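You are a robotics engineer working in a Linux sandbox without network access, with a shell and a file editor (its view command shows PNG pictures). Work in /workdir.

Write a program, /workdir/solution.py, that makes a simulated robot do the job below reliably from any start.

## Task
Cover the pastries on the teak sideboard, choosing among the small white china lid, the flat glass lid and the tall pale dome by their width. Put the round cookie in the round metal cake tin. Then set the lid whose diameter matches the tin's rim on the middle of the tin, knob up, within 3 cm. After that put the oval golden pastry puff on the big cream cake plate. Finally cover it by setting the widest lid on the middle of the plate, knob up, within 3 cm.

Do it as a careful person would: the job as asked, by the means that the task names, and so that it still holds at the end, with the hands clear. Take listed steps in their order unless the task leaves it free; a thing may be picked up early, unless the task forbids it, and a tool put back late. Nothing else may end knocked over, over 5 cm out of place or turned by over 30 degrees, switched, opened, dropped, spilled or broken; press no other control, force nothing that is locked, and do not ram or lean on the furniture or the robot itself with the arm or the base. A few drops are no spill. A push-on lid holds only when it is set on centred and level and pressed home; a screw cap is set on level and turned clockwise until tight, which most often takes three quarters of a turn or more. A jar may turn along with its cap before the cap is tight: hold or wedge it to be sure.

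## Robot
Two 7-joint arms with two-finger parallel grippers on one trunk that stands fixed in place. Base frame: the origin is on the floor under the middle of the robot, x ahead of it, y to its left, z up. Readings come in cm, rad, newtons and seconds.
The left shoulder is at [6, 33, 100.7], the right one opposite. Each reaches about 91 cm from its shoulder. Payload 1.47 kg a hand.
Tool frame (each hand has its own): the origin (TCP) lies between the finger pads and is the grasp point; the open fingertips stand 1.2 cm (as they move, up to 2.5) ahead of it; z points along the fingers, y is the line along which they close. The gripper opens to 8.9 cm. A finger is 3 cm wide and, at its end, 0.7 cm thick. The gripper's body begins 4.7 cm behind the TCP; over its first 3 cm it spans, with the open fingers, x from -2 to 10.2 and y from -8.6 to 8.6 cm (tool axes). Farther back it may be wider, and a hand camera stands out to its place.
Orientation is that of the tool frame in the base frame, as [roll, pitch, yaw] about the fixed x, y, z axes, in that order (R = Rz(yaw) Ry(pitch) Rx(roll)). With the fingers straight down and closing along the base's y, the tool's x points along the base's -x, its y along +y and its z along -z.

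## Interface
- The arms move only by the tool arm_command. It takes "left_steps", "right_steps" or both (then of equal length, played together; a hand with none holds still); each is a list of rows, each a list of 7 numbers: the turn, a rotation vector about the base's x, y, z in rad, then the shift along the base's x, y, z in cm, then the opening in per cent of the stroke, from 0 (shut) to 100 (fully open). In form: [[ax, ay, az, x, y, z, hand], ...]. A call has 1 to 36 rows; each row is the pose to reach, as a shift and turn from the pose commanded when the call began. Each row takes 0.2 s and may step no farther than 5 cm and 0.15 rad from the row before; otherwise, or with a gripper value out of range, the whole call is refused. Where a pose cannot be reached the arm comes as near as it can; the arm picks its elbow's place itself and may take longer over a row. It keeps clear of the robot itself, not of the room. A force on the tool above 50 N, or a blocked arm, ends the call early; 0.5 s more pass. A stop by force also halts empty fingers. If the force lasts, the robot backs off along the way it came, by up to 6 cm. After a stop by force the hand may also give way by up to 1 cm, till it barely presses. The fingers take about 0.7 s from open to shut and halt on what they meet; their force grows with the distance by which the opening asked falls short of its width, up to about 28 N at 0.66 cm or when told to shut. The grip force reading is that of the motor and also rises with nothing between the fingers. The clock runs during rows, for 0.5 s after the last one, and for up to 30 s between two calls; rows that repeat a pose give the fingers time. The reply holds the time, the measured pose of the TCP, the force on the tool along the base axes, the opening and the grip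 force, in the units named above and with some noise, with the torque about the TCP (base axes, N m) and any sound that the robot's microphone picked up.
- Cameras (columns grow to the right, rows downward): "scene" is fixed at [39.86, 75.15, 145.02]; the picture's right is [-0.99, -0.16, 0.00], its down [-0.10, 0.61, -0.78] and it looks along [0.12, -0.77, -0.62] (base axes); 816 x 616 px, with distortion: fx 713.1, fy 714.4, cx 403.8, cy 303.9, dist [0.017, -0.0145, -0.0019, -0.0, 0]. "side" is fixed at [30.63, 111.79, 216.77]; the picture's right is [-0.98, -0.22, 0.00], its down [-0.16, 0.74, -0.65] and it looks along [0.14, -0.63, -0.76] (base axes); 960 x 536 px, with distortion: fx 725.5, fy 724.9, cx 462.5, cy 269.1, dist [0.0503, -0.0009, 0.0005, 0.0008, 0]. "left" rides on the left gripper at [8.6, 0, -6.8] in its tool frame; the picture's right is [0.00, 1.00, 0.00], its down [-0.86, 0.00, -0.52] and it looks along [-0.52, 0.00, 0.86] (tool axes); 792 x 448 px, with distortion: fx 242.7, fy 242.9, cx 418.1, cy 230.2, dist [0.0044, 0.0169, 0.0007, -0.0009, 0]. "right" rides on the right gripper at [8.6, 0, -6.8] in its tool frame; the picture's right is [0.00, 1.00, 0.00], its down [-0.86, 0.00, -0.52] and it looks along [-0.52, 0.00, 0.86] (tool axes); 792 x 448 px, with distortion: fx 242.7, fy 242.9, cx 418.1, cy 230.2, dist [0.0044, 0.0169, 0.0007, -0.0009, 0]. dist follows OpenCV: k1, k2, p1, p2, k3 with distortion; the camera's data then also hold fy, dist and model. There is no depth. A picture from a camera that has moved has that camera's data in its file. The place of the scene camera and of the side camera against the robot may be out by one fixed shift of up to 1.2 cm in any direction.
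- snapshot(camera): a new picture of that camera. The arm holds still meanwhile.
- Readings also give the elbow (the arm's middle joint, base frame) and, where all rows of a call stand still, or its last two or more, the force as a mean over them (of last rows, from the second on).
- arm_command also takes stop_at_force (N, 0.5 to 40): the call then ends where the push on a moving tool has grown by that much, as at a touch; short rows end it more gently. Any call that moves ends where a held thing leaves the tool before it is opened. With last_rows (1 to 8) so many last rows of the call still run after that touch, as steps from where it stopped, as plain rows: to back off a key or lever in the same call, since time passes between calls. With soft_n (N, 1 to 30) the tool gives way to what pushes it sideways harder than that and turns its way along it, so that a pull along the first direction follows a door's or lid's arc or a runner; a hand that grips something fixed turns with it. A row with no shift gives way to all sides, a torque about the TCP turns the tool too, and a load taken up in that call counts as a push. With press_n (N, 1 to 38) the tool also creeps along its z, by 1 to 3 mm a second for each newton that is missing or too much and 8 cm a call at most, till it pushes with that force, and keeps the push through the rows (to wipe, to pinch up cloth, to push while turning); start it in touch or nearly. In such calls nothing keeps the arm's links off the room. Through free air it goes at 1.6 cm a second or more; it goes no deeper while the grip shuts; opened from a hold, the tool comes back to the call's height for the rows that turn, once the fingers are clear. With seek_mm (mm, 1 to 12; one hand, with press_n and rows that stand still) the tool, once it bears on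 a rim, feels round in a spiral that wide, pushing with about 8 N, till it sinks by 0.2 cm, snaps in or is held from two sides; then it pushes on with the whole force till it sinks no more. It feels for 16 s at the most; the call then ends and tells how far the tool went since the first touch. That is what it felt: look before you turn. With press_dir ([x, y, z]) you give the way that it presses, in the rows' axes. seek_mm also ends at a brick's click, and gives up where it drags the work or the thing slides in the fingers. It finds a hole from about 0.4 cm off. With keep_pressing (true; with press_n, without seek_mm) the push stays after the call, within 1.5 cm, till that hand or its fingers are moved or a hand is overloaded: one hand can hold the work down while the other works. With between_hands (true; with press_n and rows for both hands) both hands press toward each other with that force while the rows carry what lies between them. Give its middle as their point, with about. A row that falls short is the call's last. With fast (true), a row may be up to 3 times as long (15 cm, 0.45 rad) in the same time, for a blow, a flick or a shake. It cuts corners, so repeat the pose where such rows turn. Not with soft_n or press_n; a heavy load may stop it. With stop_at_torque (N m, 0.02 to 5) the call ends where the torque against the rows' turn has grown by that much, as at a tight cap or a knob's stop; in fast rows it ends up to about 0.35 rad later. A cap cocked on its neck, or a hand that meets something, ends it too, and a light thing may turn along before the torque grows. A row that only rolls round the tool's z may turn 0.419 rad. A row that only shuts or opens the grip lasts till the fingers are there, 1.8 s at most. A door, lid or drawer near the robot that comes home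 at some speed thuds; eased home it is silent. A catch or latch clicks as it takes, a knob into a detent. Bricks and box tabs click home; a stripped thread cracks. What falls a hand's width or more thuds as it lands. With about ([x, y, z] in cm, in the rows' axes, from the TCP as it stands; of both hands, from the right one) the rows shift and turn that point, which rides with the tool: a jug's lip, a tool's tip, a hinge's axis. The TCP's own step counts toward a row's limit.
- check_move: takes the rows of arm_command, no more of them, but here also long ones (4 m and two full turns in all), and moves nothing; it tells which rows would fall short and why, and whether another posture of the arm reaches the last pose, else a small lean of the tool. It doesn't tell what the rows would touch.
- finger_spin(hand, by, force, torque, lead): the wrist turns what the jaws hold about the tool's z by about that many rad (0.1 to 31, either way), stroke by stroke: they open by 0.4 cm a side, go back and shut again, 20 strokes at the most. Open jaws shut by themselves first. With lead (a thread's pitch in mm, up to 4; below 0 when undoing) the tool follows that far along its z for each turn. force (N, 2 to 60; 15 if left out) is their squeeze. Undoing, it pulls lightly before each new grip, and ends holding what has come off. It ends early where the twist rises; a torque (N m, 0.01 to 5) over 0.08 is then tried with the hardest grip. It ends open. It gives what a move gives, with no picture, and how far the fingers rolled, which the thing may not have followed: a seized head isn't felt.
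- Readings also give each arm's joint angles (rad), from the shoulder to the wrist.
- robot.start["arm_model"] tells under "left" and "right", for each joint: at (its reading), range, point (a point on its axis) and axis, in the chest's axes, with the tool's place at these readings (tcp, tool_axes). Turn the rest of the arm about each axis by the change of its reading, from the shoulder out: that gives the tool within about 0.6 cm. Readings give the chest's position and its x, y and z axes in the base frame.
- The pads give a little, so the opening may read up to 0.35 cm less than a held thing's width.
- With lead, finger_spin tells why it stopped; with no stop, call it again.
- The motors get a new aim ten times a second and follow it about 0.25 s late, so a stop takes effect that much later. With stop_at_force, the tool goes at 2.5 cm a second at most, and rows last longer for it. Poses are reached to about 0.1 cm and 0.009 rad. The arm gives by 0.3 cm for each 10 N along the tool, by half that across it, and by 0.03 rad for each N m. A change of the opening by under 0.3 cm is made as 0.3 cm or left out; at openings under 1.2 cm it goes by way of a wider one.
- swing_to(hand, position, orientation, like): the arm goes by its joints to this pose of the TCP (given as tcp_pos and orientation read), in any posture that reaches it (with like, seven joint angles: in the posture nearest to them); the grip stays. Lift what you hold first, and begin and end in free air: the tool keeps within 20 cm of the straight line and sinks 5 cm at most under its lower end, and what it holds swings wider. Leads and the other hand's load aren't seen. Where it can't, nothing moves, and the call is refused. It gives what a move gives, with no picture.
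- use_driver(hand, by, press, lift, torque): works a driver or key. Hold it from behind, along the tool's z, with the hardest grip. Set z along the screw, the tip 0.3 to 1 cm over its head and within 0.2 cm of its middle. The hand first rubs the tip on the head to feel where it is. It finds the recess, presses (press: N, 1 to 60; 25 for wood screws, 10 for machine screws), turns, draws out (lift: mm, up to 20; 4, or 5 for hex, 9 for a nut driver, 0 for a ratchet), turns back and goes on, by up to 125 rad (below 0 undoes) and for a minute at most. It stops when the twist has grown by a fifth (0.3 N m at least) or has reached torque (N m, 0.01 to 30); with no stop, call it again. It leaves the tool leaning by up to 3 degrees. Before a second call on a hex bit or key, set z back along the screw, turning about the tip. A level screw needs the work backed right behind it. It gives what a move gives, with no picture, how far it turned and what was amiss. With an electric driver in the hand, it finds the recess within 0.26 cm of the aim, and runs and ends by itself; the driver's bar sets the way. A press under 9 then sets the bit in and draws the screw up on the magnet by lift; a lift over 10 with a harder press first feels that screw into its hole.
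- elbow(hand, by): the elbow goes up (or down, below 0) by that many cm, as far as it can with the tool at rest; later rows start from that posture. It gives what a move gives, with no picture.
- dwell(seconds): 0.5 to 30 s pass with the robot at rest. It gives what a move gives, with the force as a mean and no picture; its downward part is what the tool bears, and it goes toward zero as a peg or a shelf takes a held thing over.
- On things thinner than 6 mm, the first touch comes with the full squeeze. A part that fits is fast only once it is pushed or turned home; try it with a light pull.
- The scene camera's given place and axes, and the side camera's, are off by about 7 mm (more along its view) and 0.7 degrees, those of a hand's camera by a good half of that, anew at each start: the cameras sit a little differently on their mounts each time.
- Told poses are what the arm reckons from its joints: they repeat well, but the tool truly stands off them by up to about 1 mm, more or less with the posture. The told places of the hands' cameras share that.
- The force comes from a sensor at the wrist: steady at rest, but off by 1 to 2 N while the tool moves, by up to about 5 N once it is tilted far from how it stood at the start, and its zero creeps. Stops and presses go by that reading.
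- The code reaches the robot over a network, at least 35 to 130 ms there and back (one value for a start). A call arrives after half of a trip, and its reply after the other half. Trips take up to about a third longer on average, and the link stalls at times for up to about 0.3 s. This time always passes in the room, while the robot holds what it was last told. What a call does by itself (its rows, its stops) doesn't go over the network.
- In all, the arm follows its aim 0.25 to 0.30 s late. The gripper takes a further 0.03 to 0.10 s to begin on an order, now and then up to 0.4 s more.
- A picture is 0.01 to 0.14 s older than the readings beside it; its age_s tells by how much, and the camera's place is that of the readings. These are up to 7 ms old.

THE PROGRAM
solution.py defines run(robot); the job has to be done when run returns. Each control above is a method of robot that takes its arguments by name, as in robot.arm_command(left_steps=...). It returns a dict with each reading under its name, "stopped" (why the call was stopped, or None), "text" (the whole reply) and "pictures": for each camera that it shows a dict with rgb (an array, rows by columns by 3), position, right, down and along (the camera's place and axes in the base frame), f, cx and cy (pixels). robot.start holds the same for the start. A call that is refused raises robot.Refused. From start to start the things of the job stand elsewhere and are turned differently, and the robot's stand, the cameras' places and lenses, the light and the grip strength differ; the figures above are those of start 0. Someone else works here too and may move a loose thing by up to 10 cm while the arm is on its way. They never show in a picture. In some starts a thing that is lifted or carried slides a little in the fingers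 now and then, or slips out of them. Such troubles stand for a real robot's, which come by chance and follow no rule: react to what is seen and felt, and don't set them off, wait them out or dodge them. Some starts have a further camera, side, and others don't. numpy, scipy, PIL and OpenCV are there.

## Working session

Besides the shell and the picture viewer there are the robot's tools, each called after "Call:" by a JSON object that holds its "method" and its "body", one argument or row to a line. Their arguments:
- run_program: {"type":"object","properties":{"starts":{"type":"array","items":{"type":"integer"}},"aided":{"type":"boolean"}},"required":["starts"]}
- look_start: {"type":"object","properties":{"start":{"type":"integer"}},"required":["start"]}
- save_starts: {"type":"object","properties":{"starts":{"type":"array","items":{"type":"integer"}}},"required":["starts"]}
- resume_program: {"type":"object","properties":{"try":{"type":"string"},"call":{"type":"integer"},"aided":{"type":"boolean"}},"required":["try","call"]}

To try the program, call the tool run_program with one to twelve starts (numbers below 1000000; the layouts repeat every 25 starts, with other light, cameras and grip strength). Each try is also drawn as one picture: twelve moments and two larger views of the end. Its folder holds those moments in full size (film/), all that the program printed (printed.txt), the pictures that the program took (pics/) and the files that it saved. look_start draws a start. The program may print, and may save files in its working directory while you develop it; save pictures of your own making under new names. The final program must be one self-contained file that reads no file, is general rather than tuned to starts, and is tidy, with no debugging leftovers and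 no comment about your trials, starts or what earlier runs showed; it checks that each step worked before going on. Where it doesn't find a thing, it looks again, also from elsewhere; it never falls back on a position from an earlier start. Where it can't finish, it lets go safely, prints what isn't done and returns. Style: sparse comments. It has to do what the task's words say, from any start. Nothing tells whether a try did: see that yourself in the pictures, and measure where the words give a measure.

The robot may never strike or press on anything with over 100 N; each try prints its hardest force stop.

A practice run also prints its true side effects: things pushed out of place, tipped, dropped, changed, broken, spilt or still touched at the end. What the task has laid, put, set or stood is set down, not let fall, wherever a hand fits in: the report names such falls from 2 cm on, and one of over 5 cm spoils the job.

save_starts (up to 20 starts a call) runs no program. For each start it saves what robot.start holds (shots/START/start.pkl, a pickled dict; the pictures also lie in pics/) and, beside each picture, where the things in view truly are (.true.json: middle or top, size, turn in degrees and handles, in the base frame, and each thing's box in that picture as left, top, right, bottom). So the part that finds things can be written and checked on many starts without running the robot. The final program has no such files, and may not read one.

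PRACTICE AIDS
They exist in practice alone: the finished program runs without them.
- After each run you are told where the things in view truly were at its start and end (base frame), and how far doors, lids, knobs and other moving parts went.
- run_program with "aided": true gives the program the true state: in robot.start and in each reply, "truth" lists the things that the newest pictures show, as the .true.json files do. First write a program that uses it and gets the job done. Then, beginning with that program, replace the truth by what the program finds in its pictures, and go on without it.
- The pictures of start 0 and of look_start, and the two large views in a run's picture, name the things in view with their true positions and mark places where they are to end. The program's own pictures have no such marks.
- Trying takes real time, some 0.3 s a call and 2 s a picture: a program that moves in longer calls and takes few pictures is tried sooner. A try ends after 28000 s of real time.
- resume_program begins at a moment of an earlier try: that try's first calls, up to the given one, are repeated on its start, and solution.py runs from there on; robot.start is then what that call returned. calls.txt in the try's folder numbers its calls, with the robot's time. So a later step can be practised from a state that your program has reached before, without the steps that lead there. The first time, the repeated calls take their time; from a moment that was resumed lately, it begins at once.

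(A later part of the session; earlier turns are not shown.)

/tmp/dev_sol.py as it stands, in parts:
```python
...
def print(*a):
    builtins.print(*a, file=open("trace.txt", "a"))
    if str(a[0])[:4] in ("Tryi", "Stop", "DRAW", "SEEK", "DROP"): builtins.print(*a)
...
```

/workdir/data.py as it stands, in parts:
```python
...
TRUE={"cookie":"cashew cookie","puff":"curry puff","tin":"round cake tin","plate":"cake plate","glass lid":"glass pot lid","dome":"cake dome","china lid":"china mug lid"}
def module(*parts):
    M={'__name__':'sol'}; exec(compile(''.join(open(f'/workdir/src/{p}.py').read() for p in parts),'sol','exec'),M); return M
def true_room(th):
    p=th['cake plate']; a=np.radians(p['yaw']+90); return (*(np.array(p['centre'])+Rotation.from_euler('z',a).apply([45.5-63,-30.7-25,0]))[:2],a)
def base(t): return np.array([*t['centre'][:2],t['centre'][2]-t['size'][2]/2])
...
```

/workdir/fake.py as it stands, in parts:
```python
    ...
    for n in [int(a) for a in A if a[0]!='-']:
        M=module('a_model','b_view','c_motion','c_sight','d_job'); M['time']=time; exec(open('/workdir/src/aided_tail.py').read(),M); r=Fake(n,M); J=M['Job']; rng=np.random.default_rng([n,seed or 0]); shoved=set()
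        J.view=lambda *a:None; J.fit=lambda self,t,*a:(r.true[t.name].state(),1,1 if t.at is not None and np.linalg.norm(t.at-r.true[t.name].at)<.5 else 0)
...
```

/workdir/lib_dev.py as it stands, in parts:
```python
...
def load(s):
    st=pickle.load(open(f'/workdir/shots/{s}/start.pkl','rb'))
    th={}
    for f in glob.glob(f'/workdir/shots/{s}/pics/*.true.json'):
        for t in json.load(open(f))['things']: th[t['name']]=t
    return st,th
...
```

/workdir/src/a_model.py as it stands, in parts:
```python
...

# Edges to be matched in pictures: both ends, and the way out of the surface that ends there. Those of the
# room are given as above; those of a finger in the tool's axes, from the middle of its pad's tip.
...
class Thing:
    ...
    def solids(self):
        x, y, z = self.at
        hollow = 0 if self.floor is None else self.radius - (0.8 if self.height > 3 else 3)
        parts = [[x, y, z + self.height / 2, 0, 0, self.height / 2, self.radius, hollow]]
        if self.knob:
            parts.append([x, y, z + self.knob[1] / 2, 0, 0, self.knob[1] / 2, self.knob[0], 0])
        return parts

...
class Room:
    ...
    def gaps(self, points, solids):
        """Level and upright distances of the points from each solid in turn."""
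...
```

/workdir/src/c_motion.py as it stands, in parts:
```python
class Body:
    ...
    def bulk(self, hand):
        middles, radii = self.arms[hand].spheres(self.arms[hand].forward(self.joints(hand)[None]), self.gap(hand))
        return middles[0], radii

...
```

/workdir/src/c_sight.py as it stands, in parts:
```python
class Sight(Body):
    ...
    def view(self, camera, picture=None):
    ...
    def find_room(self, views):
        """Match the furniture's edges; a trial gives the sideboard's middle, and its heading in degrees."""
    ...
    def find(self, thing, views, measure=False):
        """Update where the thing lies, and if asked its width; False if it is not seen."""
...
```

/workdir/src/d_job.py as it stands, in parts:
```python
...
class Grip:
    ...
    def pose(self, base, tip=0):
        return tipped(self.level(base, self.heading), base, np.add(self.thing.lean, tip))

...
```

View /workdir/m.png

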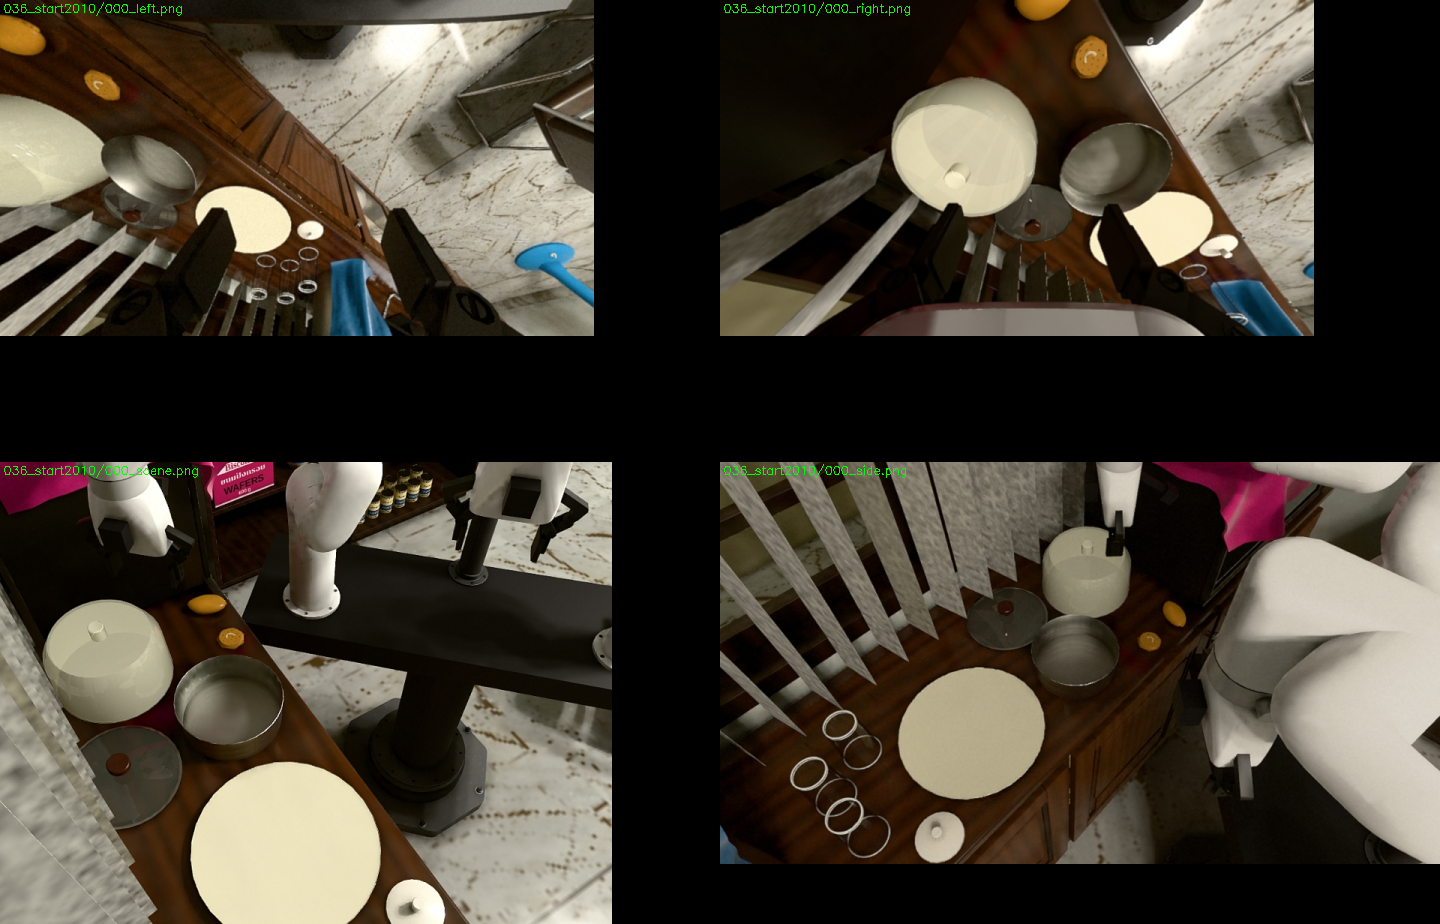

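View /workdir/runs/036_start2021/film.png

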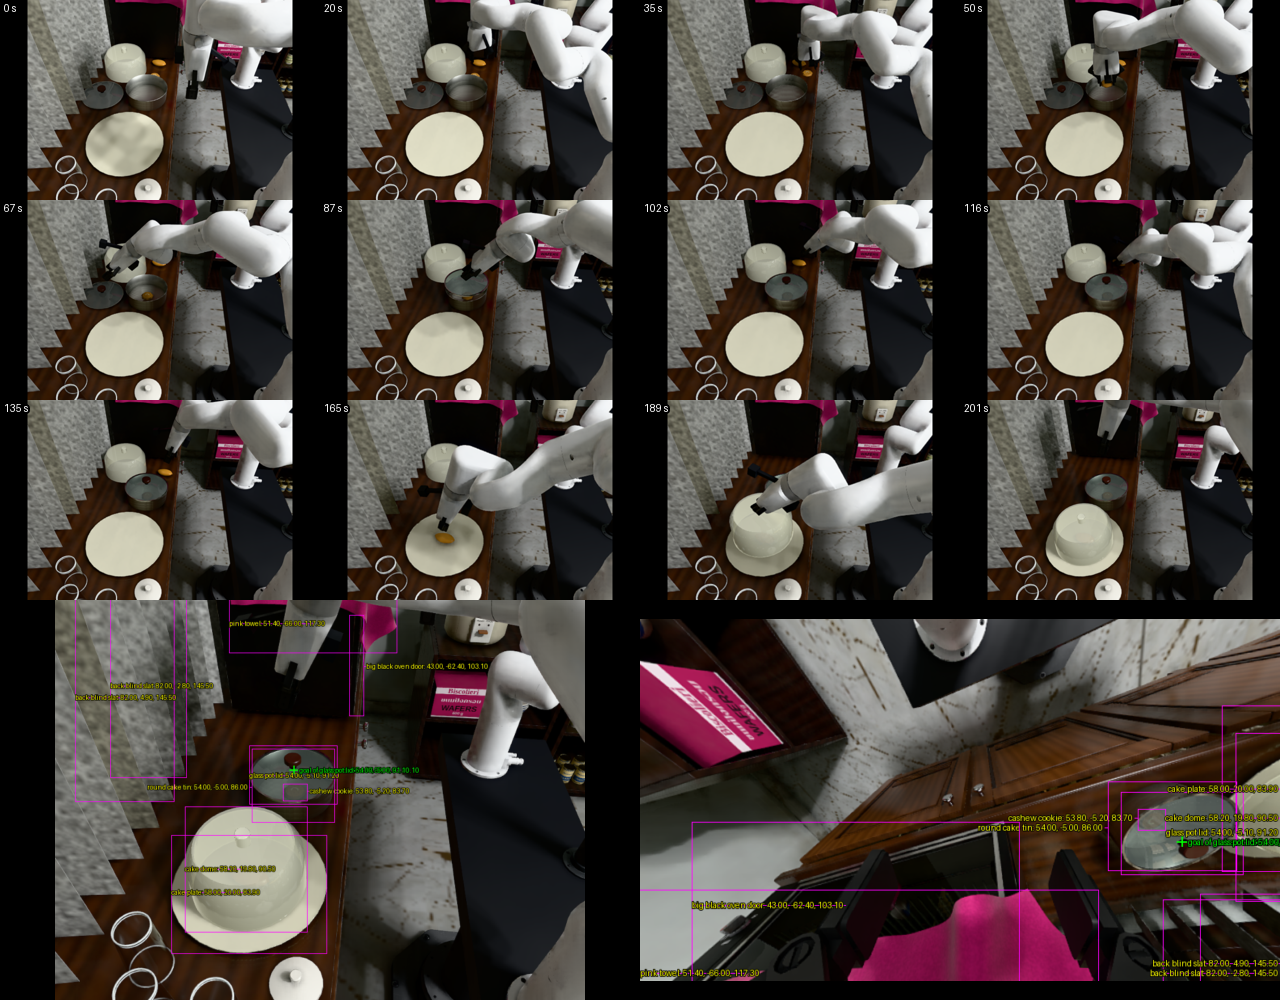

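Call:
{"method": "save_starts", "body": {
  "starts": [2010]
}}

```text
shots/2010: start.pkl, pics/000_scene.true.json, pics/000_right.true.json, pics/000_left.true.json, pics/000_side.true.json
```

```bash
cd /workdir; cat runs/036_start2021/pics/$(ls runs/036_start2021/pics | grep json | sed -n 30p) | cut -c1-600; echo; cat > sv.py <<'EOF'
"""First survey on saved starts: sv.py starts..."""
import sys,numpy as np
from lib_dev import load
from data import module,true_room,TRUE,base
from fake import Fake
for n in map(int,sys.argv[1:]):
    M=module('a_model','b_view','c_motion','c_sight','d_job'); st,th=load(n)
    class R: start=st
    j=M['Job'](R)
    first={c:j.view(c,p) for c,p in st['pictures'].items()}
    j.find_room(first.values()); tr=true_room(th)
    print(n,'room',j.room.corner[:2].round(1),np.degrees(j.room.heading).round(1),'true',np.round(tr[:2],1),np.degrees(tr[2]).round(1))
    for t in reversed(j.things):
        ok=j.find(t,first.values()); print('  ',t.name,ok,t.at, TRUE[t.name] in th and base(th[TRUE[t.name]]))
    for h in('left','right'):
        mid,rad=j.bulk(h); print(h,j.pose(h),[(i,round(float((M['outside'](*g)-rad).min()),1)) for i,g in enumerate(j.room.gaps(mid,j.solids())) if (M['outside'](*g)-rad).min()<2])
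EOF
OMP_NUM_THREADS=1 python sv.py 2010 10
```

```text
{"position": [74.49, -3.94, 99.14], "right": [0.0412, -0.9991, 0.0045], "down": [-0.9677, -0.041, -0.2488], "along": [0.2487, 0.0059, -0.9685], "f": 242.7, "cx": 418.1, "cy": 230.2, "fy": 242.9, "dist": [0.0044, 0.0169, 0.0007, -0.0009, 0], "model": "radial", "age_s": 0.022}

2010 room [ 40.7 -12.3] -65.7 true [ 14.  -50.3] -45.0
   dome True [ 67.12 -20.74  83.  ] [ 41.6  -61.3   82.95]
   glass lid True [ 60.16 -52.4   83.  ] [ 60.1 -51.6  83. ]
   china lid True [69.55 -4.01 83.  ] False
   plate True [ 65.63 -24.13  83.  ] [ 65.8 -23.3  83. ]
   tin False None [ 45.3 -38.2  83. ]
   puff True [96.26  2.41 83.  ] [ 22.4  -50.3   83.05]
   cookie True [ 94.6  -15.99  83.  ] [ 28.6  -43.6   82.95]
left [ 31.92  -2.94 117.38  -0.    -0.    -3.14] [(3, 1.2)]
right [ 37.92 -51.67 107.18   0.    -0.    -3.14] [(0, -5.9), (1, -11.9), (2, -7.0), (3, -8.1), (4, -5.0)]
10 room [ 14.  -50.1] -45.0 true [ 14.  -50.3] -45.0
   dome True [ 41.43 -61.77  83.  ] [ 41.6  -61.3   82.95]
   glass lid True [ 59.86 -51.9   83.  ] [ 60.1 -51.6  83. ]
   china lid True [70.08 -3.71 83.  ] [70.  -3.5 83. ]
   plate True [ 65.79 -23.52  83.  ] [ 65.8 -23.3  83. ]
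   tin True [ 45.36 -38.36  83.  ] [ 45.3 -38.2  83. ]
   puff True [ 23.16 -49.17  83.  ] [ 22.4  -50.3   83.05]
   cookie True [ 28.68 -43.58  83.  ] [ 28.6  -43.6   82.95]
left [ 46.27  -0.56 111.25  -0.    -0.    -3.14] []
right [ 36.73 -38.13 110.78  -0.    -0.    -3.14] []
```

```bash
cd /workdir; ls; ls src; wc -l src/*; cat build.sh; cat sv.py
```

```text
__pycache__
around.sh
ba.pkl
ba1.py
ba2.py
bak
build.sh
carve.py
chk.py
chk2.py
chk3.py
ck.sh
ckcmp.py
ckfake.py
ckg.py
cls.py
data.py
dbg.py
ev1.pkl
ev1.py
ev2.py
ev3.py
fake.py
fin.py
fin2.py
fp.py
fp2.py
fq.sh
kn.py
lib_dev.py
lm.py
lm2.py
m.png
m2.png
mkdrop.py
mont.py
moved.py
ortho.py
ortho2.py
ov.py
parts
pics
r1.txt
r2.txt
replay.py
rp.py
runs
shots
slides.py
slips.py
solution.py
src
start0
sub.py
sv.py
tin1.py
tin2.py
tr.sh
upmap.py
v
wb.py
a_model.py
aided.py
aided_tail.py
b_view.py
c_motion.py
c_sight.py
d_job.py
dev.py
exp1.py
exp2.py
exp3.py
exp4.py
exp5.py
exp6.py
inject.py
noside.py
  312 src/a_model.py
   71 src/aided.py
   21 src/aided_tail.py
  112 src/b_view.py
  152 src/c_motion.py
  205 src/c_sight.py
  405 src/d_job.py
   65 src/dev.py
   11 src/exp1.py
   42 src/exp2.py
   28 src/exp3.py
   11 src/exp4.py
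   18 src/exp5.py
   25 src/exp6.py
   24 src/inject.py
    1 src/noside.py
 1503 total
#!/bin/bash
cd /workdir/src; cat a_model.py b_view.py c_motion.py c_sight.py d_job.py > ../solution.py
for p in "$@"; do cat $p.py >> ../solution.py; done
cd ..; python -m py_compile solution.py && wc -l solution.py
"""First survey on saved starts: sv.py starts..."""
import sys,numpy as np
from lib_dev import load
from data import module,true_room,TRUE,base
from fake import Fake
for n in map(int,sys.argv[1:]):
    M=module('a_model','b_view','c_motion','c_sight','d_job'); st,th=load(n)
    class R: start=st
    j=M['Job'](R)
    first={c:j.view(c,p) for c,p in st['pictures'].items()}
    j.find_room(first.values()); tr=true_room(th)
    print(n,'room',j.room.corner[:2].round(1),np.degrees(j.room.heading).round(1),'true',np.round(tr[:2],1),np.degrees(tr[2]).round(1))
    for t in reversed(j.things):
        ok=j.find(t,first.values()); print('  ',t.name,ok,t.at, TRUE[t.name] in th and base(th[TRUE[t.name]]))
    for h in('left','right'):
        mid,rad=j.bulk(h); print(h,j.pose(h),[(i,round(float((M['outside'](*g)-rad).min()),1)) for i,g in enumerate(j.room.gaps(mid,j.solids())) if (M['outside'](*g)-rad).min()<2])
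```

```bash
cd /workdir; cat src/a_model.py src/b_view.py
```

```text
"""Cookie into the tin, the matching lid on the tin, puff onto the plate, the widest lid over it.

Lengths are in cm, in the base frame. A pose is [x, y, z, roll, tilt, heading]: heading is where the
camera's side of the hand faces, tilt swings the fingers from straight down toward that heading.
"""
from dataclasses import dataclass

import cv2
import numpy as np
from scipy.ndimage import maximum_filter1d
from scipy.spatial.transform import Rotation

HANDS = ("left", "right")
STROKE = 8.88
JAW_STEP = 0.35     # the smallest that the jaws make well
TOP = 83.0
UP = np.array([0.0, 0, 1, 0, 0, 0])
CAMERA = np.array([8.6, 0, -6.8])     # in the tool's axes
HOPELESS = 150.0
SEEN = 0.35
SHARES = np.r_[0:9, 8] / 8     # of a carry's way; at its end the hand sinks straight down
MIDDLE = np.array([19, 35, TOP])
HOMES = {"left": np.array([27.0, 35, 113]), "right": np.array([27.0, -35, 113])}

# What the arms keep out of, as spans of depth behind the sideboard's front edge, of distance left of
# the oven's side, and of height.
FURNITURE = np.array([
    [36.9, 55, -60, 150, 87.3, 230],   # blind
    [1, 41, -55, 0, 83, 120],          # oven
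    [-2, 3, -55, 6.7, 109, 119],       # its handle and the towel that hangs over it
    [-5, 2.5, -55, 2.7, 103, 119],
    [0.5, 33.5, -55, 2.2, 111, 120.5],
    [12, 33, 77, 90, 83, 95],          # drinking glasses
    [26, 33, 69.5, 77, 83, 95],
    [0, 45, 88, 150, 83, 145],         # covered appliance
])

# Edges to be matched in pictures: both ends, and the way out of the surface that ends there. Those of the
# room are given as above; those of a finger in the tool's axes, from the middle of its pad's tip.
LANDMARKS = {
    "wood": [[1.5, 2, 83, 1.5, 40, 83, -1, 0, 0], [1.5, 45, 83, 1.5, 84, 83, -1, 0, 0],     # front edge
             [3.7, -60, 0, 3.3, 120, 0, -3, 0, 0], [4, -0.5, 83, 20, -0.5, 83, 0, -1, 0]],  # foot, foot of the oven
    "black": [[37.5, 0, 97, 37.3, 0, 110, 1, 0, 0]],                                        # back of the oven
    "pink": [[6, 0.3, 112.7, 31, 0.3, 112.3, 0, 0, -1]],                                    # towel
    "blue": [[12.4, 90.2, 83.2, 4.1, 95.1, 83.2, -0.6, -0.8, 0], [13.5, 90, 85, 15.2, 90, 103, 1, 0, 0]],  # cover
}
FINGER = [[-1.28, -0.04, -3.14, -1.28, -0.04, -0.54, 0, -1, 0], [-0.88, 0.04, -0.04, 1.22, 0.04, -0.04, 0, -1, 0],
          [1.42, 0.15, -0.02, 1.42, 0.55, -0.02, 0, 0, 1], [1.62, 0.7, -0.54, 1.62, 0.7, -1.74, 0, 1, 0]]


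class Stuck(Exception):
    """A step cannot go on as it was planned."""


@dataclass(eq=False)
class Thing:
    name: str
    colour: str
    rings: tuple            # level circles that outline it: (shift along its length, radius, height)
    radius: float
    height: float           # without the knob
    knob: tuple = None      # radius, top
    floor: float = None     # of a vessel
    pinch: tuple = None     # half length and half width of the part to hold, its height, lowest fingertip
    oval: bool = False
    at: np.ndarray = None   # middle of its base
    yaw: float = 0.0
    lean: tuple = (0, 0)    # rotation vector about the middle of its base
    width: float = None     # as measured
    lost: bool = True       # its place is not to be trusted
    fell: bool = False      # it last left the fingers by slipping

    def solids(self):
        x, y, z = self.at
        hollow = 0 if self.floor is None else self.radius - (0.8 if self.height > 3 else 3)
        parts = [[x, y, z + self.height / 2, 0, 0, self.height / 2, self.radius, hollow]]
        if self.knob:
            parts.append([x, y, z + self.knob[1] / 2, 0, 0, self.knob[1] / 2, self.knob[0], 0])
        return parts

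    def flat(self):
        """Whether it can be held only by fingertips that rest on the top."""
        return self.pinch[3] == 0

    def tumbled(self):
        """Whether it is a lid that may lie anyhow."""
        return bool(self.fell and self.knob)

    def state(self):
        return np.array([*self.at, self.yaw, *self.lean, 1])

    def settle(self, state):
        self.at, self.yaw, self.lean, self.lost = state[:3], state[3], tuple(state[4:6]), False

    def seat(self, thing):
        """Where another thing's base lies once it is in or on the middle of this one."""
        return self.at + [0, 0, self.floor if self.floor and thing.radius < self.radius - 1.5 else self.height]

    def leeway(self):
        """How far off a vessel's middle it may be set on purpose."""
        return 1.2 if self.knob else 2.5

    def span(self, heading):
        """Width between fingers that close across this heading."""
        skew = heading - self.yaw
        return 2 * np.hypot(self.pinch[0] * np.sin(skew), self.pinch[1] * np.cos(skew))

    def opening(self, heading):
        return np.minimum(self.span(heading) + (2.4 if self.knob else 1.6), STROKE)


def known_things():
    puff = ((0, 2.08, 1.38), (1.2, 1.95, 1.38), (-1.2, 1.95, 1.38), (2.2, 1.48, 1.38), (-2.2, 1.48, 1.38),
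            (1, 1.58, 2.1), (-1, 1.58, 2.1), (1, 1.58, 0.4), (-1, 1.58, 0.4))
    dome = ((0, 10.4, 0), (0, 10.22, 4), (0, 9.92, 8), (0, 8.45, 10.5))
    return (
        Thing("cookie", "golden", ((0, 2.45, 0.22), (0, 2.03, 0.9)), 2.5, 0.9, pinch=(2.45, 2.45, 0.13, 0)),
        Thing("puff", "golden", puff, 3.4, 2.5, pinch=(3.4, 1.9, 1.25, 0.2), oval=True),
        Thing("tin", "grey", ((0, 9.03, 5.9),), 9.0, 6, floor=0.3),
        Thing("plate", "pale", ((0, 13.9, 1.4),), 13.0, 1.8, floor=1.1),
        Thing("china lid", "pale", ((0, 4.15, 0.25),), 4.05, 1.5, knob=(0.9, 3), pinch=(0.9, 0.9, 2.5, 1.5)),
        Thing("glass lid", "grey", ((0, 9.3, 0.35),), 8.9, 0.6, knob=(1.75, 4.4), pinch=(1.75, 1.75, 3.85, 2.55)),
        Thing("dome", "pale", dome, 10.3, 10.6, knob=(1.2, 13.1), pinch=(1.2, 1.2, 12.4, 10.95)),
    )


def wrap(angle):
    return (angle + np.pi) % (2 * np.pi) - np.pi


def bundle(*parts):
    return np.stack(np.broadcast_arrays(*parts), -1).astype(float)


def tool_axes(pose):
    (cr, ct, ch), (sr, st, sh) = (np.moveaxis(f(pose[..., 3:]), -1, 0) for f in (np.cos, np.sin))
    x, y, z = bundle(ct * ch, ct * sh, st), bundle(sh, -ch, 0), bundle(st * ch, st * sh, -ct)
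    cr, sr = cr[..., None], sr[..., None]
    return np.stack([x, cr * y + sr * z, cr * z - sr * y], -1)


def eye_of(pose):
    return pose[..., :3] + tool_axes(pose) @ CAMERA


def fingertip(gap):
    """How far the fingertips stand ahead of the TCP."""
    return np.sqrt(5.5 ** 2 - (gap / 2 - 0.89) ** 2) - 3


def grip_pose(thing, base, roll, tilt, heading, span, shy):
    """Pose that holds a thing, `span` wide, with its base at `base`: in the middle of the slanted pads or, if shy, at their tips."""
    pose = bundle(0, 0, 0, roll, tilt, heading)
    x, y, z = np.moveaxis(tool_axes(pose), -1, 0)
    level, lowest = thing.pinch[2:]
    depth, slope = level - lowest, np.tan(np.abs(tilt) + 1e-6)
    half = np.minimum(depth / slope + depth * slope, 3 / np.cos(tilt)) / 2
    from_corner = half - depth * slope + shy * (half - 0.45)
    ahead = np.sign(tilt) * (1.5 * np.cos(tilt) - from_corner)
    rise = 1.5 * np.abs(x[..., 2]) + (span / 2 + 0.7) * np.abs(y[..., 2]) - depth
    tips, across = bundle(ahead * np.cos(heading), ahead * np.sin(heading), rise), bundle(np.sin(heading), -np.cos(heading), 0)
    tips -= across * ((tips * y).sum(-1) / (across * y).sum(-1))[..., None]
    pose[..., :3] = base + [0, 0, level] + tips - z * fingertip(np.asarray(span))[..., None]
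    return pose


def tipping(lean):
    lean = np.asarray(lean, float)
    return Rotation.from_rotvec(bundle(lean[..., 0], lean[..., 1], 0)).as_matrix()


def tipped(pose, about, lean):
    turn = tipping(lean)
    x, y, _ = np.moveaxis(turn @ tool_axes(pose), -1, 0)
    tilt, heading = np.arcsin(x[..., 2]), pose[..., 5] + wrap(np.arctan2(x[..., 1], x[..., 0]) - pose[..., 5])
    roll = np.arcsin(np.clip(-y[..., 2] / np.cos(tilt), -1, 1))
    return np.concatenate([about + (pose[..., :3] - about) @ turn.T, bundle(roll, tilt, heading)], -1)


def backed_off(pose, back, up):
    return pose + up * UP - back * np.concatenate([tool_axes(pose)[..., 2], 0 * pose[..., :3]], -1)


def between(keys, stride, turn):
    """Evenly spaced poses from each key pose [..., key, pose] to the next, without the first."""
    legs = []
    for a, b in zip(np.moveaxis(keys, -2, 0), np.moveaxis(keys, -2, 0)[1:]):
        shift, swing = np.linalg.norm((b - a)[..., :3], axis=-1), np.linalg.norm((b - a)[..., 3:], axis=-1)
        count = max(1, int(np.ceil(max(shift.max() / stride, swing.max() / turn))))
        legs += [a + (b - a) * step / count for step in range(1, count + 1)]
    return np.stack(legs, -2)


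def search(cost, low, high, usual=np.nan, size=128, rounds=4):
    """Minimise a batched cost over a box, sampling first near the usual values and then round the best trials."""
    rng = np.random.default_rng(0)
    low, high = np.array(low, float), np.array(high, float)
    trials = rng.uniform(low, high, (2 * size, len(low)))
    trials += np.nan_to_num(usual - trials) * np.linspace(1, 0, 2 * size)[:, None] ** 0.5
    for shrink in 7 * 1.7 ** np.arange(rounds):
        costs = cost(trials)
        best = trials[np.argsort(costs)[:size // 8]]
        noise = rng.normal(size=(size, len(low))) * (high - low) / shrink * (rng.random((size, len(low))) < 0.6)
        parents = (len(best) * rng.random(size) ** 2).astype(int)
        trials = np.r_[best[:4], np.clip(best[parents] + noise, low, high)]
    return best[0], costs.min()


class Room:
    """The sideboard's frame. Solids are [x, y, z, half depth, half length, half height, radius, hollow]."""

    def __init__(self, x, y, heading):
        self.corner, self.heading = np.array([x, y, 0.0]), heading
        self.turn = Rotation.from_euler("z", heading).as_matrix()
        middle, half = (FURNITURE[:, 1::2] + FURNITURE[:, ::2]) / 2, (FURNITURE[:, 1::2] - FURNITURE[:, ::2]) / 2
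        self.furniture = np.c_[self.to_base(middle), half, np.zeros((len(half), 2))]

    def to_base(self, points):
        return np.asarray(points, float) @ self.turn.T + self.corner

    def from_base(self, points):
        return (points - self.corner) @ self.turn

    def gaps(self, points, solids):
        """Level and upright distances of the points from each solid in turn."""
        u, v, w = np.moveaxis(self.from_base(points), -1, 0).astype(np.float32, order="C")
        for x, y, z, depth, length, height, radius, hollow in np.c_[self.from_base(solids[:, :3]), solids[:, 3:]].tolist():
            if radius:
                away = np.sqrt((u - x) ** 2 + (v - y) ** 2)
                level = np.maximum(away - radius, hollow - away) if hollow else away - radius
            else:
                level = outside(np.abs(u - x) - depth, np.abs(v - y) - length)
            yield level, np.abs(w - z) - height


def outside(a, b):
    return np.sqrt(np.maximum(a, 0) ** 2 + np.maximum(b, 0) ** 2) + np.minimum(np.maximum(a, b), 0)


class Arm:
    """Kinematics of one arm, for batches of joint angles, and its bulk as spheres."""

    def __init__(self, start, hand):
        model, chest = start["arm_model"][hand], np.array(start["chest axes"]).T
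        self.side = 1 if hand == "left" else -1
        self.rest, self.limits = np.array(model["at"]), np.array(model["range"]) + [0.08, -0.08]
        self.limits[3] = 0.38, 2.6     # the elbow, from stretched to as far folded as it is driven
        self.points = np.array(model["point"]) @ chest.T + start["chest position"]
        self.axes = np.array(model["axis"]) @ chest.T
        self.axes /= np.linalg.norm(self.axes, axis=1, keepdims=True)
        self.tcp = chest @ model["tcp"] + start["chest position"]
        self.tool = Rotation.from_matrix(chest @ np.array(model["tool_axes"]).T).as_matrix()
        self.reach = sum(np.linalg.norm(np.diff(self.points[[0, 3, 5]], axis=0), axis=1))
        self.skews = np.array([np.cross(np.eye(3), axis) for axis in self.axes])

    def forward(self, joints):
        """TCP, tool axes, and a point and the axis of each joint."""
        angle = (joints - self.rest)[..., None, None]
        turns = np.eye(3) + np.sin(angle) * self.skews + (1 - np.cos(angle)) * (self.skews @ self.skews)
        for j in range(1, 7):
            turns[:, j] = turns[:, j - 1] @ turns[:, j]
        links = np.einsum("njab,jb->nja", turns, np.diff(np.r_[self.points, [self.tcp]], axis=0))
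        ends = self.points[0] + np.cumsum(links, 1)
        return ends[:, 6], turns[:, 6] @ self.tool, ends - links, np.einsum("njab,jb->nja", turns, self.axes)

    def follow(self, joints, poses):
        """Track paths [path, step, pose] by least joint motion, as the arm does; gives frames and misses."""
        joints = np.tile(joints, (len(poses), 1))
        frame, frames, misses = self.forward(joints), [], []
        for place, aim in zip(poses[..., :3].swapaxes(0, 1), tool_axes(poses).swapaxes(0, 1)):
            for tries in range(5):
                twist = aim @ frame[1].swapaxes(1, 2)
                error = np.c_[place - frame[0], 12.5 * (twist - twist.swapaxes(1, 2))[:, [2, 0, 1], [1, 2, 0]]]
                miss = np.linalg.norm(error, axis=1)
                busy = (miss > 0.05) & (miss < (np.inf if tries < 2 else 3))
                if tries == 4 or not busy.any():
                    break
                tcp, _, points, axes = (part[busy] for part in frame)
                jacobian = np.concatenate([np.cross(axes, tcp[:, None] - points), 25 * axes], 2)
                normal = jacobian.swapaxes(1, 2) @ jacobian + (0.5 + 3 * miss[busy, None, None]) * np.eye(6)
                change = (jacobian @ np.linalg.solve(normal, error[busy, :, None]))[..., 0]
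                change /= np.maximum(1, np.abs(change).max(1, keepdims=True) / 0.4)
                joints[busy] = np.clip(joints[busy] + change, *self.limits.T)
                for part, new in zip(frame, self.forward(joints[busy])):
                    part[busy] = new
            frames.append([part.copy() for part in frame])
            misses.append(miss)
        return [np.stack(part, 1) for part in zip(*frames)], np.stack(misses, 1)

    def spheres(self, frame, gap):
        """Middles [..., sphere, xyz] and radii of spheres that cover the fingers, hand and links."""
        tcp, tool, points, axes = frame
        half, tip = np.asarray(gap, float) / 2, fingertip(gap)
        hand = [(x, side * y, z, r) for side in (-1, 1) for x, y, z, r in (
            (0.85, half + 0.3, tip - 0.65, 0.65), (-0.85, half + 0.3, tip - 0.65, 0.65),
            (0.6, half + 0.5, tip - 2.3, 0.9), (-0.6, half + 0.5, tip - 2.3, 0.9), (0, half + 0.9, tip - 4, 1.4),
            (0, half + 2.5, tip - 6.1, 1.7), (0, half / 2 + 3, tip / 2 - 7.5, 1.6), (0, 3, -7.8, 2.6),
            (0, 2, -10.5, 3.7), (-4.6, 1.2, -10.5, 1.9))]
        hand += [(8.9, 0, -7.5, 2), (6, 0, -9.3, 1.2), (-3.6, 0, -13, 2.8)]
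        hand += [(0, 0, -back, 4.3) for back in (14, 18, 22, 26)]
        local = np.stack([bundle(x, y, z + 0 * half) for x, y, z, _ in hand], -2)
        elbow, fore, wrist = points[..., 3, :], points[..., 4, :], points[..., 5, :]
        along = axes[..., 4, :] * np.sign(((elbow - fore) * axes[..., 4, :]).sum(-1, keepdims=True))
        bulge = 7 * self.side * axes[..., 5, :]
        links = [(wrist + share * bulge, 4.7) for share in (-0.4, 0.3, 1)]
        links += [(fore + back * along + share * bulge, 4.7) for back, share in
                  ((5, 0.95), (10, 0.6), (14, 0.25), (18, 0), (23, 0), (28, 0))]
        links += [(elbow + shift * axes[..., 3, :], 6) for shift in (-6, 0, 6)]
        links += [(points[..., 0, :] * (1 - share) + points[..., 2, :] * share, 6) for share in (0, 0.35, 0.7)]
        middles = np.concatenate([tcp[..., None, :] + local @ tool.swapaxes(-1, -2),
                                  np.stack([middle for middle, _ in links], -2)], -2)
        return middles, np.array([part[-1] for part in hand + links])


def ramp(value, low, high):
    return np.clip((value - low) / (high - low), 0, 1)


def white_balance(picture):
    """Gains that take a camera's colour cast off the room's plain surfaces, leaving the warm light."""
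    pixels = np.array(picture["rgb"][::4, ::4], float).reshape(-1, 3)
    level = pixels.max(1)
    plain = pixels[(level > 70) & (level < 235) & (pixels.min(1) > 0.62 * level)]
    return np.float32([1.02, 1, 0.93] / np.median(plain / plain[:, 1:2], axis=0) if len(plain) > 500 else [1, 1, 1])


def surfaces(colour):
    """How much each pixel looks like each kind of surface, from 0 to 1."""
    red, green, blue = cv2.split(colour)
    level = np.maximum(np.maximum(red, green), blue) + 8
    reddish, yellowish = (red - green) / level, (green - blue) / level
    plain = ramp(np.abs(reddish + yellowish), 0.46, 0.32) * ramp(np.abs(reddish), 0.22, 0.12)
    return {"golden": ramp(yellowish - reddish, -0.08, 0) * ramp(reddish + yellowish, 0.38, 0.48) * ramp(green, 12, 26),
            "wood": ramp(reddish, 0.14, 0.26) * ramp(yellowish - reddish, 0.1, 0) * ramp(yellowish, 0, 0.1),
            "pink": ramp(reddish, 0.35, 0.55) * ramp(yellowish, -0.05, -0.15) * ramp(red, 40, 70),
            "blue": ramp(reddish + yellowish, -0.25, -0.4) * ramp(reddish, -0.05, -0.15) * ramp(blue, 30, 50),
            "black": ramp(level, 90, 50),
            "pale": plain * ramp(green, 70, 130),
            "grey": plain * ramp(green, 18, 36) * (1 - 0.7 * ramp(green, 140, 190))}


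def across(edges, spread, count):
    """Points [probe, offset, xyz] on both sides of straight edges."""
    start, end, way_out = np.reshape(edges, (-1, 3, 1, 1, 3)).swapaxes(0, 1)
    offsets = spread * np.array([[-1], [-2.5], [1], [2.5]])
    return (start + np.linspace(0, 1, count)[:, None, None] * (end - start) + offsets * way_out).reshape(-1, 4, 3)


def outline(rings, states, eye, offsets, count):
    """Points [state, probe, offset, xyz] across the silhouette of a thing. A state is place, yaw, lean and scale."""
    turn = tipping(states[:, 4:6]) @ Rotation.from_euler("z", states[:, 3:4]).as_matrix()
    x, y, z = np.einsum("nab,na->bn", turn, eye - states[:, :3])[..., None, None]
    angles = np.arange(count)[:, None] * 2 * np.pi / count
    cos, sin, rings = np.cos(angles), np.sin(angles), np.array(rings, float)
    slope = ((rings[:, 0] - x) * cos - y * sin + rings[:, 1]) / np.maximum(z - rings[:, 2], 0.5)
    shift, radius, height = np.moveaxis(rings[slope.argmax(-1)], -1, 0)[..., None]
    radius = radius * states[:, 6, None, None] + offsets
    local = bundle(shift + radius * cos, radius * sin, height).reshape(len(states), -1, 3)
    return (states[:, None, :3] + local @ turn.swapaxes(1, 2)).reshape(*radius.shape, 3)


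class View:
    """One picture, freed of its distortion. What cannot be seen in it is NaN, and counts neither for nor against a match."""

    def __init__(self, picture, gains):
        lens = np.array([[picture["f"], 0, picture["cx"]], [0, picture.get("fy", picture["f"]), picture["cy"]], [0, 0, 1]])
        rgb, dist = np.array(picture["rgb"], np.float32) * gains, np.array(picture.get("dist", np.zeros(5)), float)
        straight = cv2.initUndistortRectifyMap(lens, dist, None, lens, rgb.shape[1::-1], cv2.CV_32FC1)
        colour = cv2.remap(cv2.GaussianBlur(rgb, (0, 0), 0.7), *straight, cv2.INTER_LINEAR, borderValue=(np.nan,) * 3)
        self.eye, self.focal = np.array(picture["position"], float), picture["f"]
        self.matrix = lens @ [picture[axis] for axis in ("right", "down", "along")]
        self.kinds, self.shades = surfaces(colour), colour[..., ::2] + 10

    def blank(self, middles, radii):
        height, width = self.shades.shape[:2]
        rows, columns = np.mgrid[2:height:4, 2:width:4]
        rays = (bundle(columns, rows, 1) @ np.linalg.inv(self.matrix).T).astype(np.float32)
        rays /= np.linalg.norm(rays, axis=-1, keepdims=True)
        middles = (middles - self.eye).astype(np.float32)
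        tangents = (middles ** 2).sum(1) - radii ** 2
        blocked = (rays @ middles[tangents > 4].T > np.sqrt(tangents[tangents > 4])).any(-1)
        self.shades[cv2.resize(blocked.astype(np.uint8), (width, height), interpolation=cv2.INTER_NEAREST) > 0] = np.nan

    def pixels(self, points):
        image = (points - self.eye) @ self.matrix.T
        return np.clip(image[..., :2] / np.maximum(image[..., 2:], 0.1), -9999, 9999).astype(np.float32)

    def layer(self, kind, rivals=()):
        """What is needed to match one kind of surface, without the things that could be mistaken for it."""
        layer = np.dstack([self.shades, self.kinds[kind], self.kinds["wood"] * (1 - self.kinds[kind])])
        for thing in rivals:
            rim = self.pixels(outline(thing.rings, thing.state()[None], self.eye, np.array([0.4]), 24)[0, :, 0])
            cv2.fillConvexPoly(layer, cv2.convexHull(rim.astype(np.int32)), (np.nan,) * 4)
        return layer

    def probe(self, layer, points):
        """For points [trial, probe, offset] across edges: the contrast, the kind and wood inside, and the kind outside."""
        pixels = self.pixels(points.reshape(len(points), -1, 3))
        values = cv2.remap(layer, pixels, None, cv2.INTER_LINEAR, borderValue=(np.nan,) * 4)
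        inner, outer = np.moveaxis(values.reshape(*points.shape[:2], 2, -1, 4), (2, 4), (0, 1))
        level = np.maximum(inner[:2], outer[:2])
        step = np.abs(inner[:2] - outer[:2]) / np.maximum(level[..., :1], level[..., -1:])
        return step.max(0), inner[2], inner[3], outer[2]

    def match(self, layer, points):
        """From 1 where the kind of surface ends at these edges, to below 0 where bare wood shows instead."""
        contrast, own, wood, _ = self.probe(layer, points)
        return np.nan_to_num(ramp(contrast, 0.1, 0.6) * own - 0.7 * wood).mean((1, 2))

    def likeness(self, layer, thing, states, slack=0):
        """How well the thing is seen in each state; with a slack of some cm the match is rough and quick."""
        pixel = np.linalg.norm(states[:, :3].mean(0) - self.eye) / self.focal

        def points(rings, count):
            spread = np.array([slack]) if slack else max(1.5 * pixel, 0.085 + 0.015 * rings[0][1]) * np.array([1, 2.5])
            return outline(rings, states, self.eye, np.r_[-spread, spread], count // 3 if slack else count)

        rim = self.match(layer, points(thing.rings, 48))
        if not thing.knob:
            return rim
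        contrast, own, _, around = self.probe(layer, points([(0, thing.knob[0], thing.pinch[2])], 24))
        if thing.colour == "grey":      # the knob on the glass is dark; the others show only faintly
            return 0.6 * rim + 0.4 * np.nan_to_num(ramp(contrast, 0.1, 0.6) * around - own).mean((1, 2))
        return 0.85 * rim + 0.4 * np.nan_to_num(ramp(contrast, 0.02, 0.1) * own * around).mean((1, 2))
```

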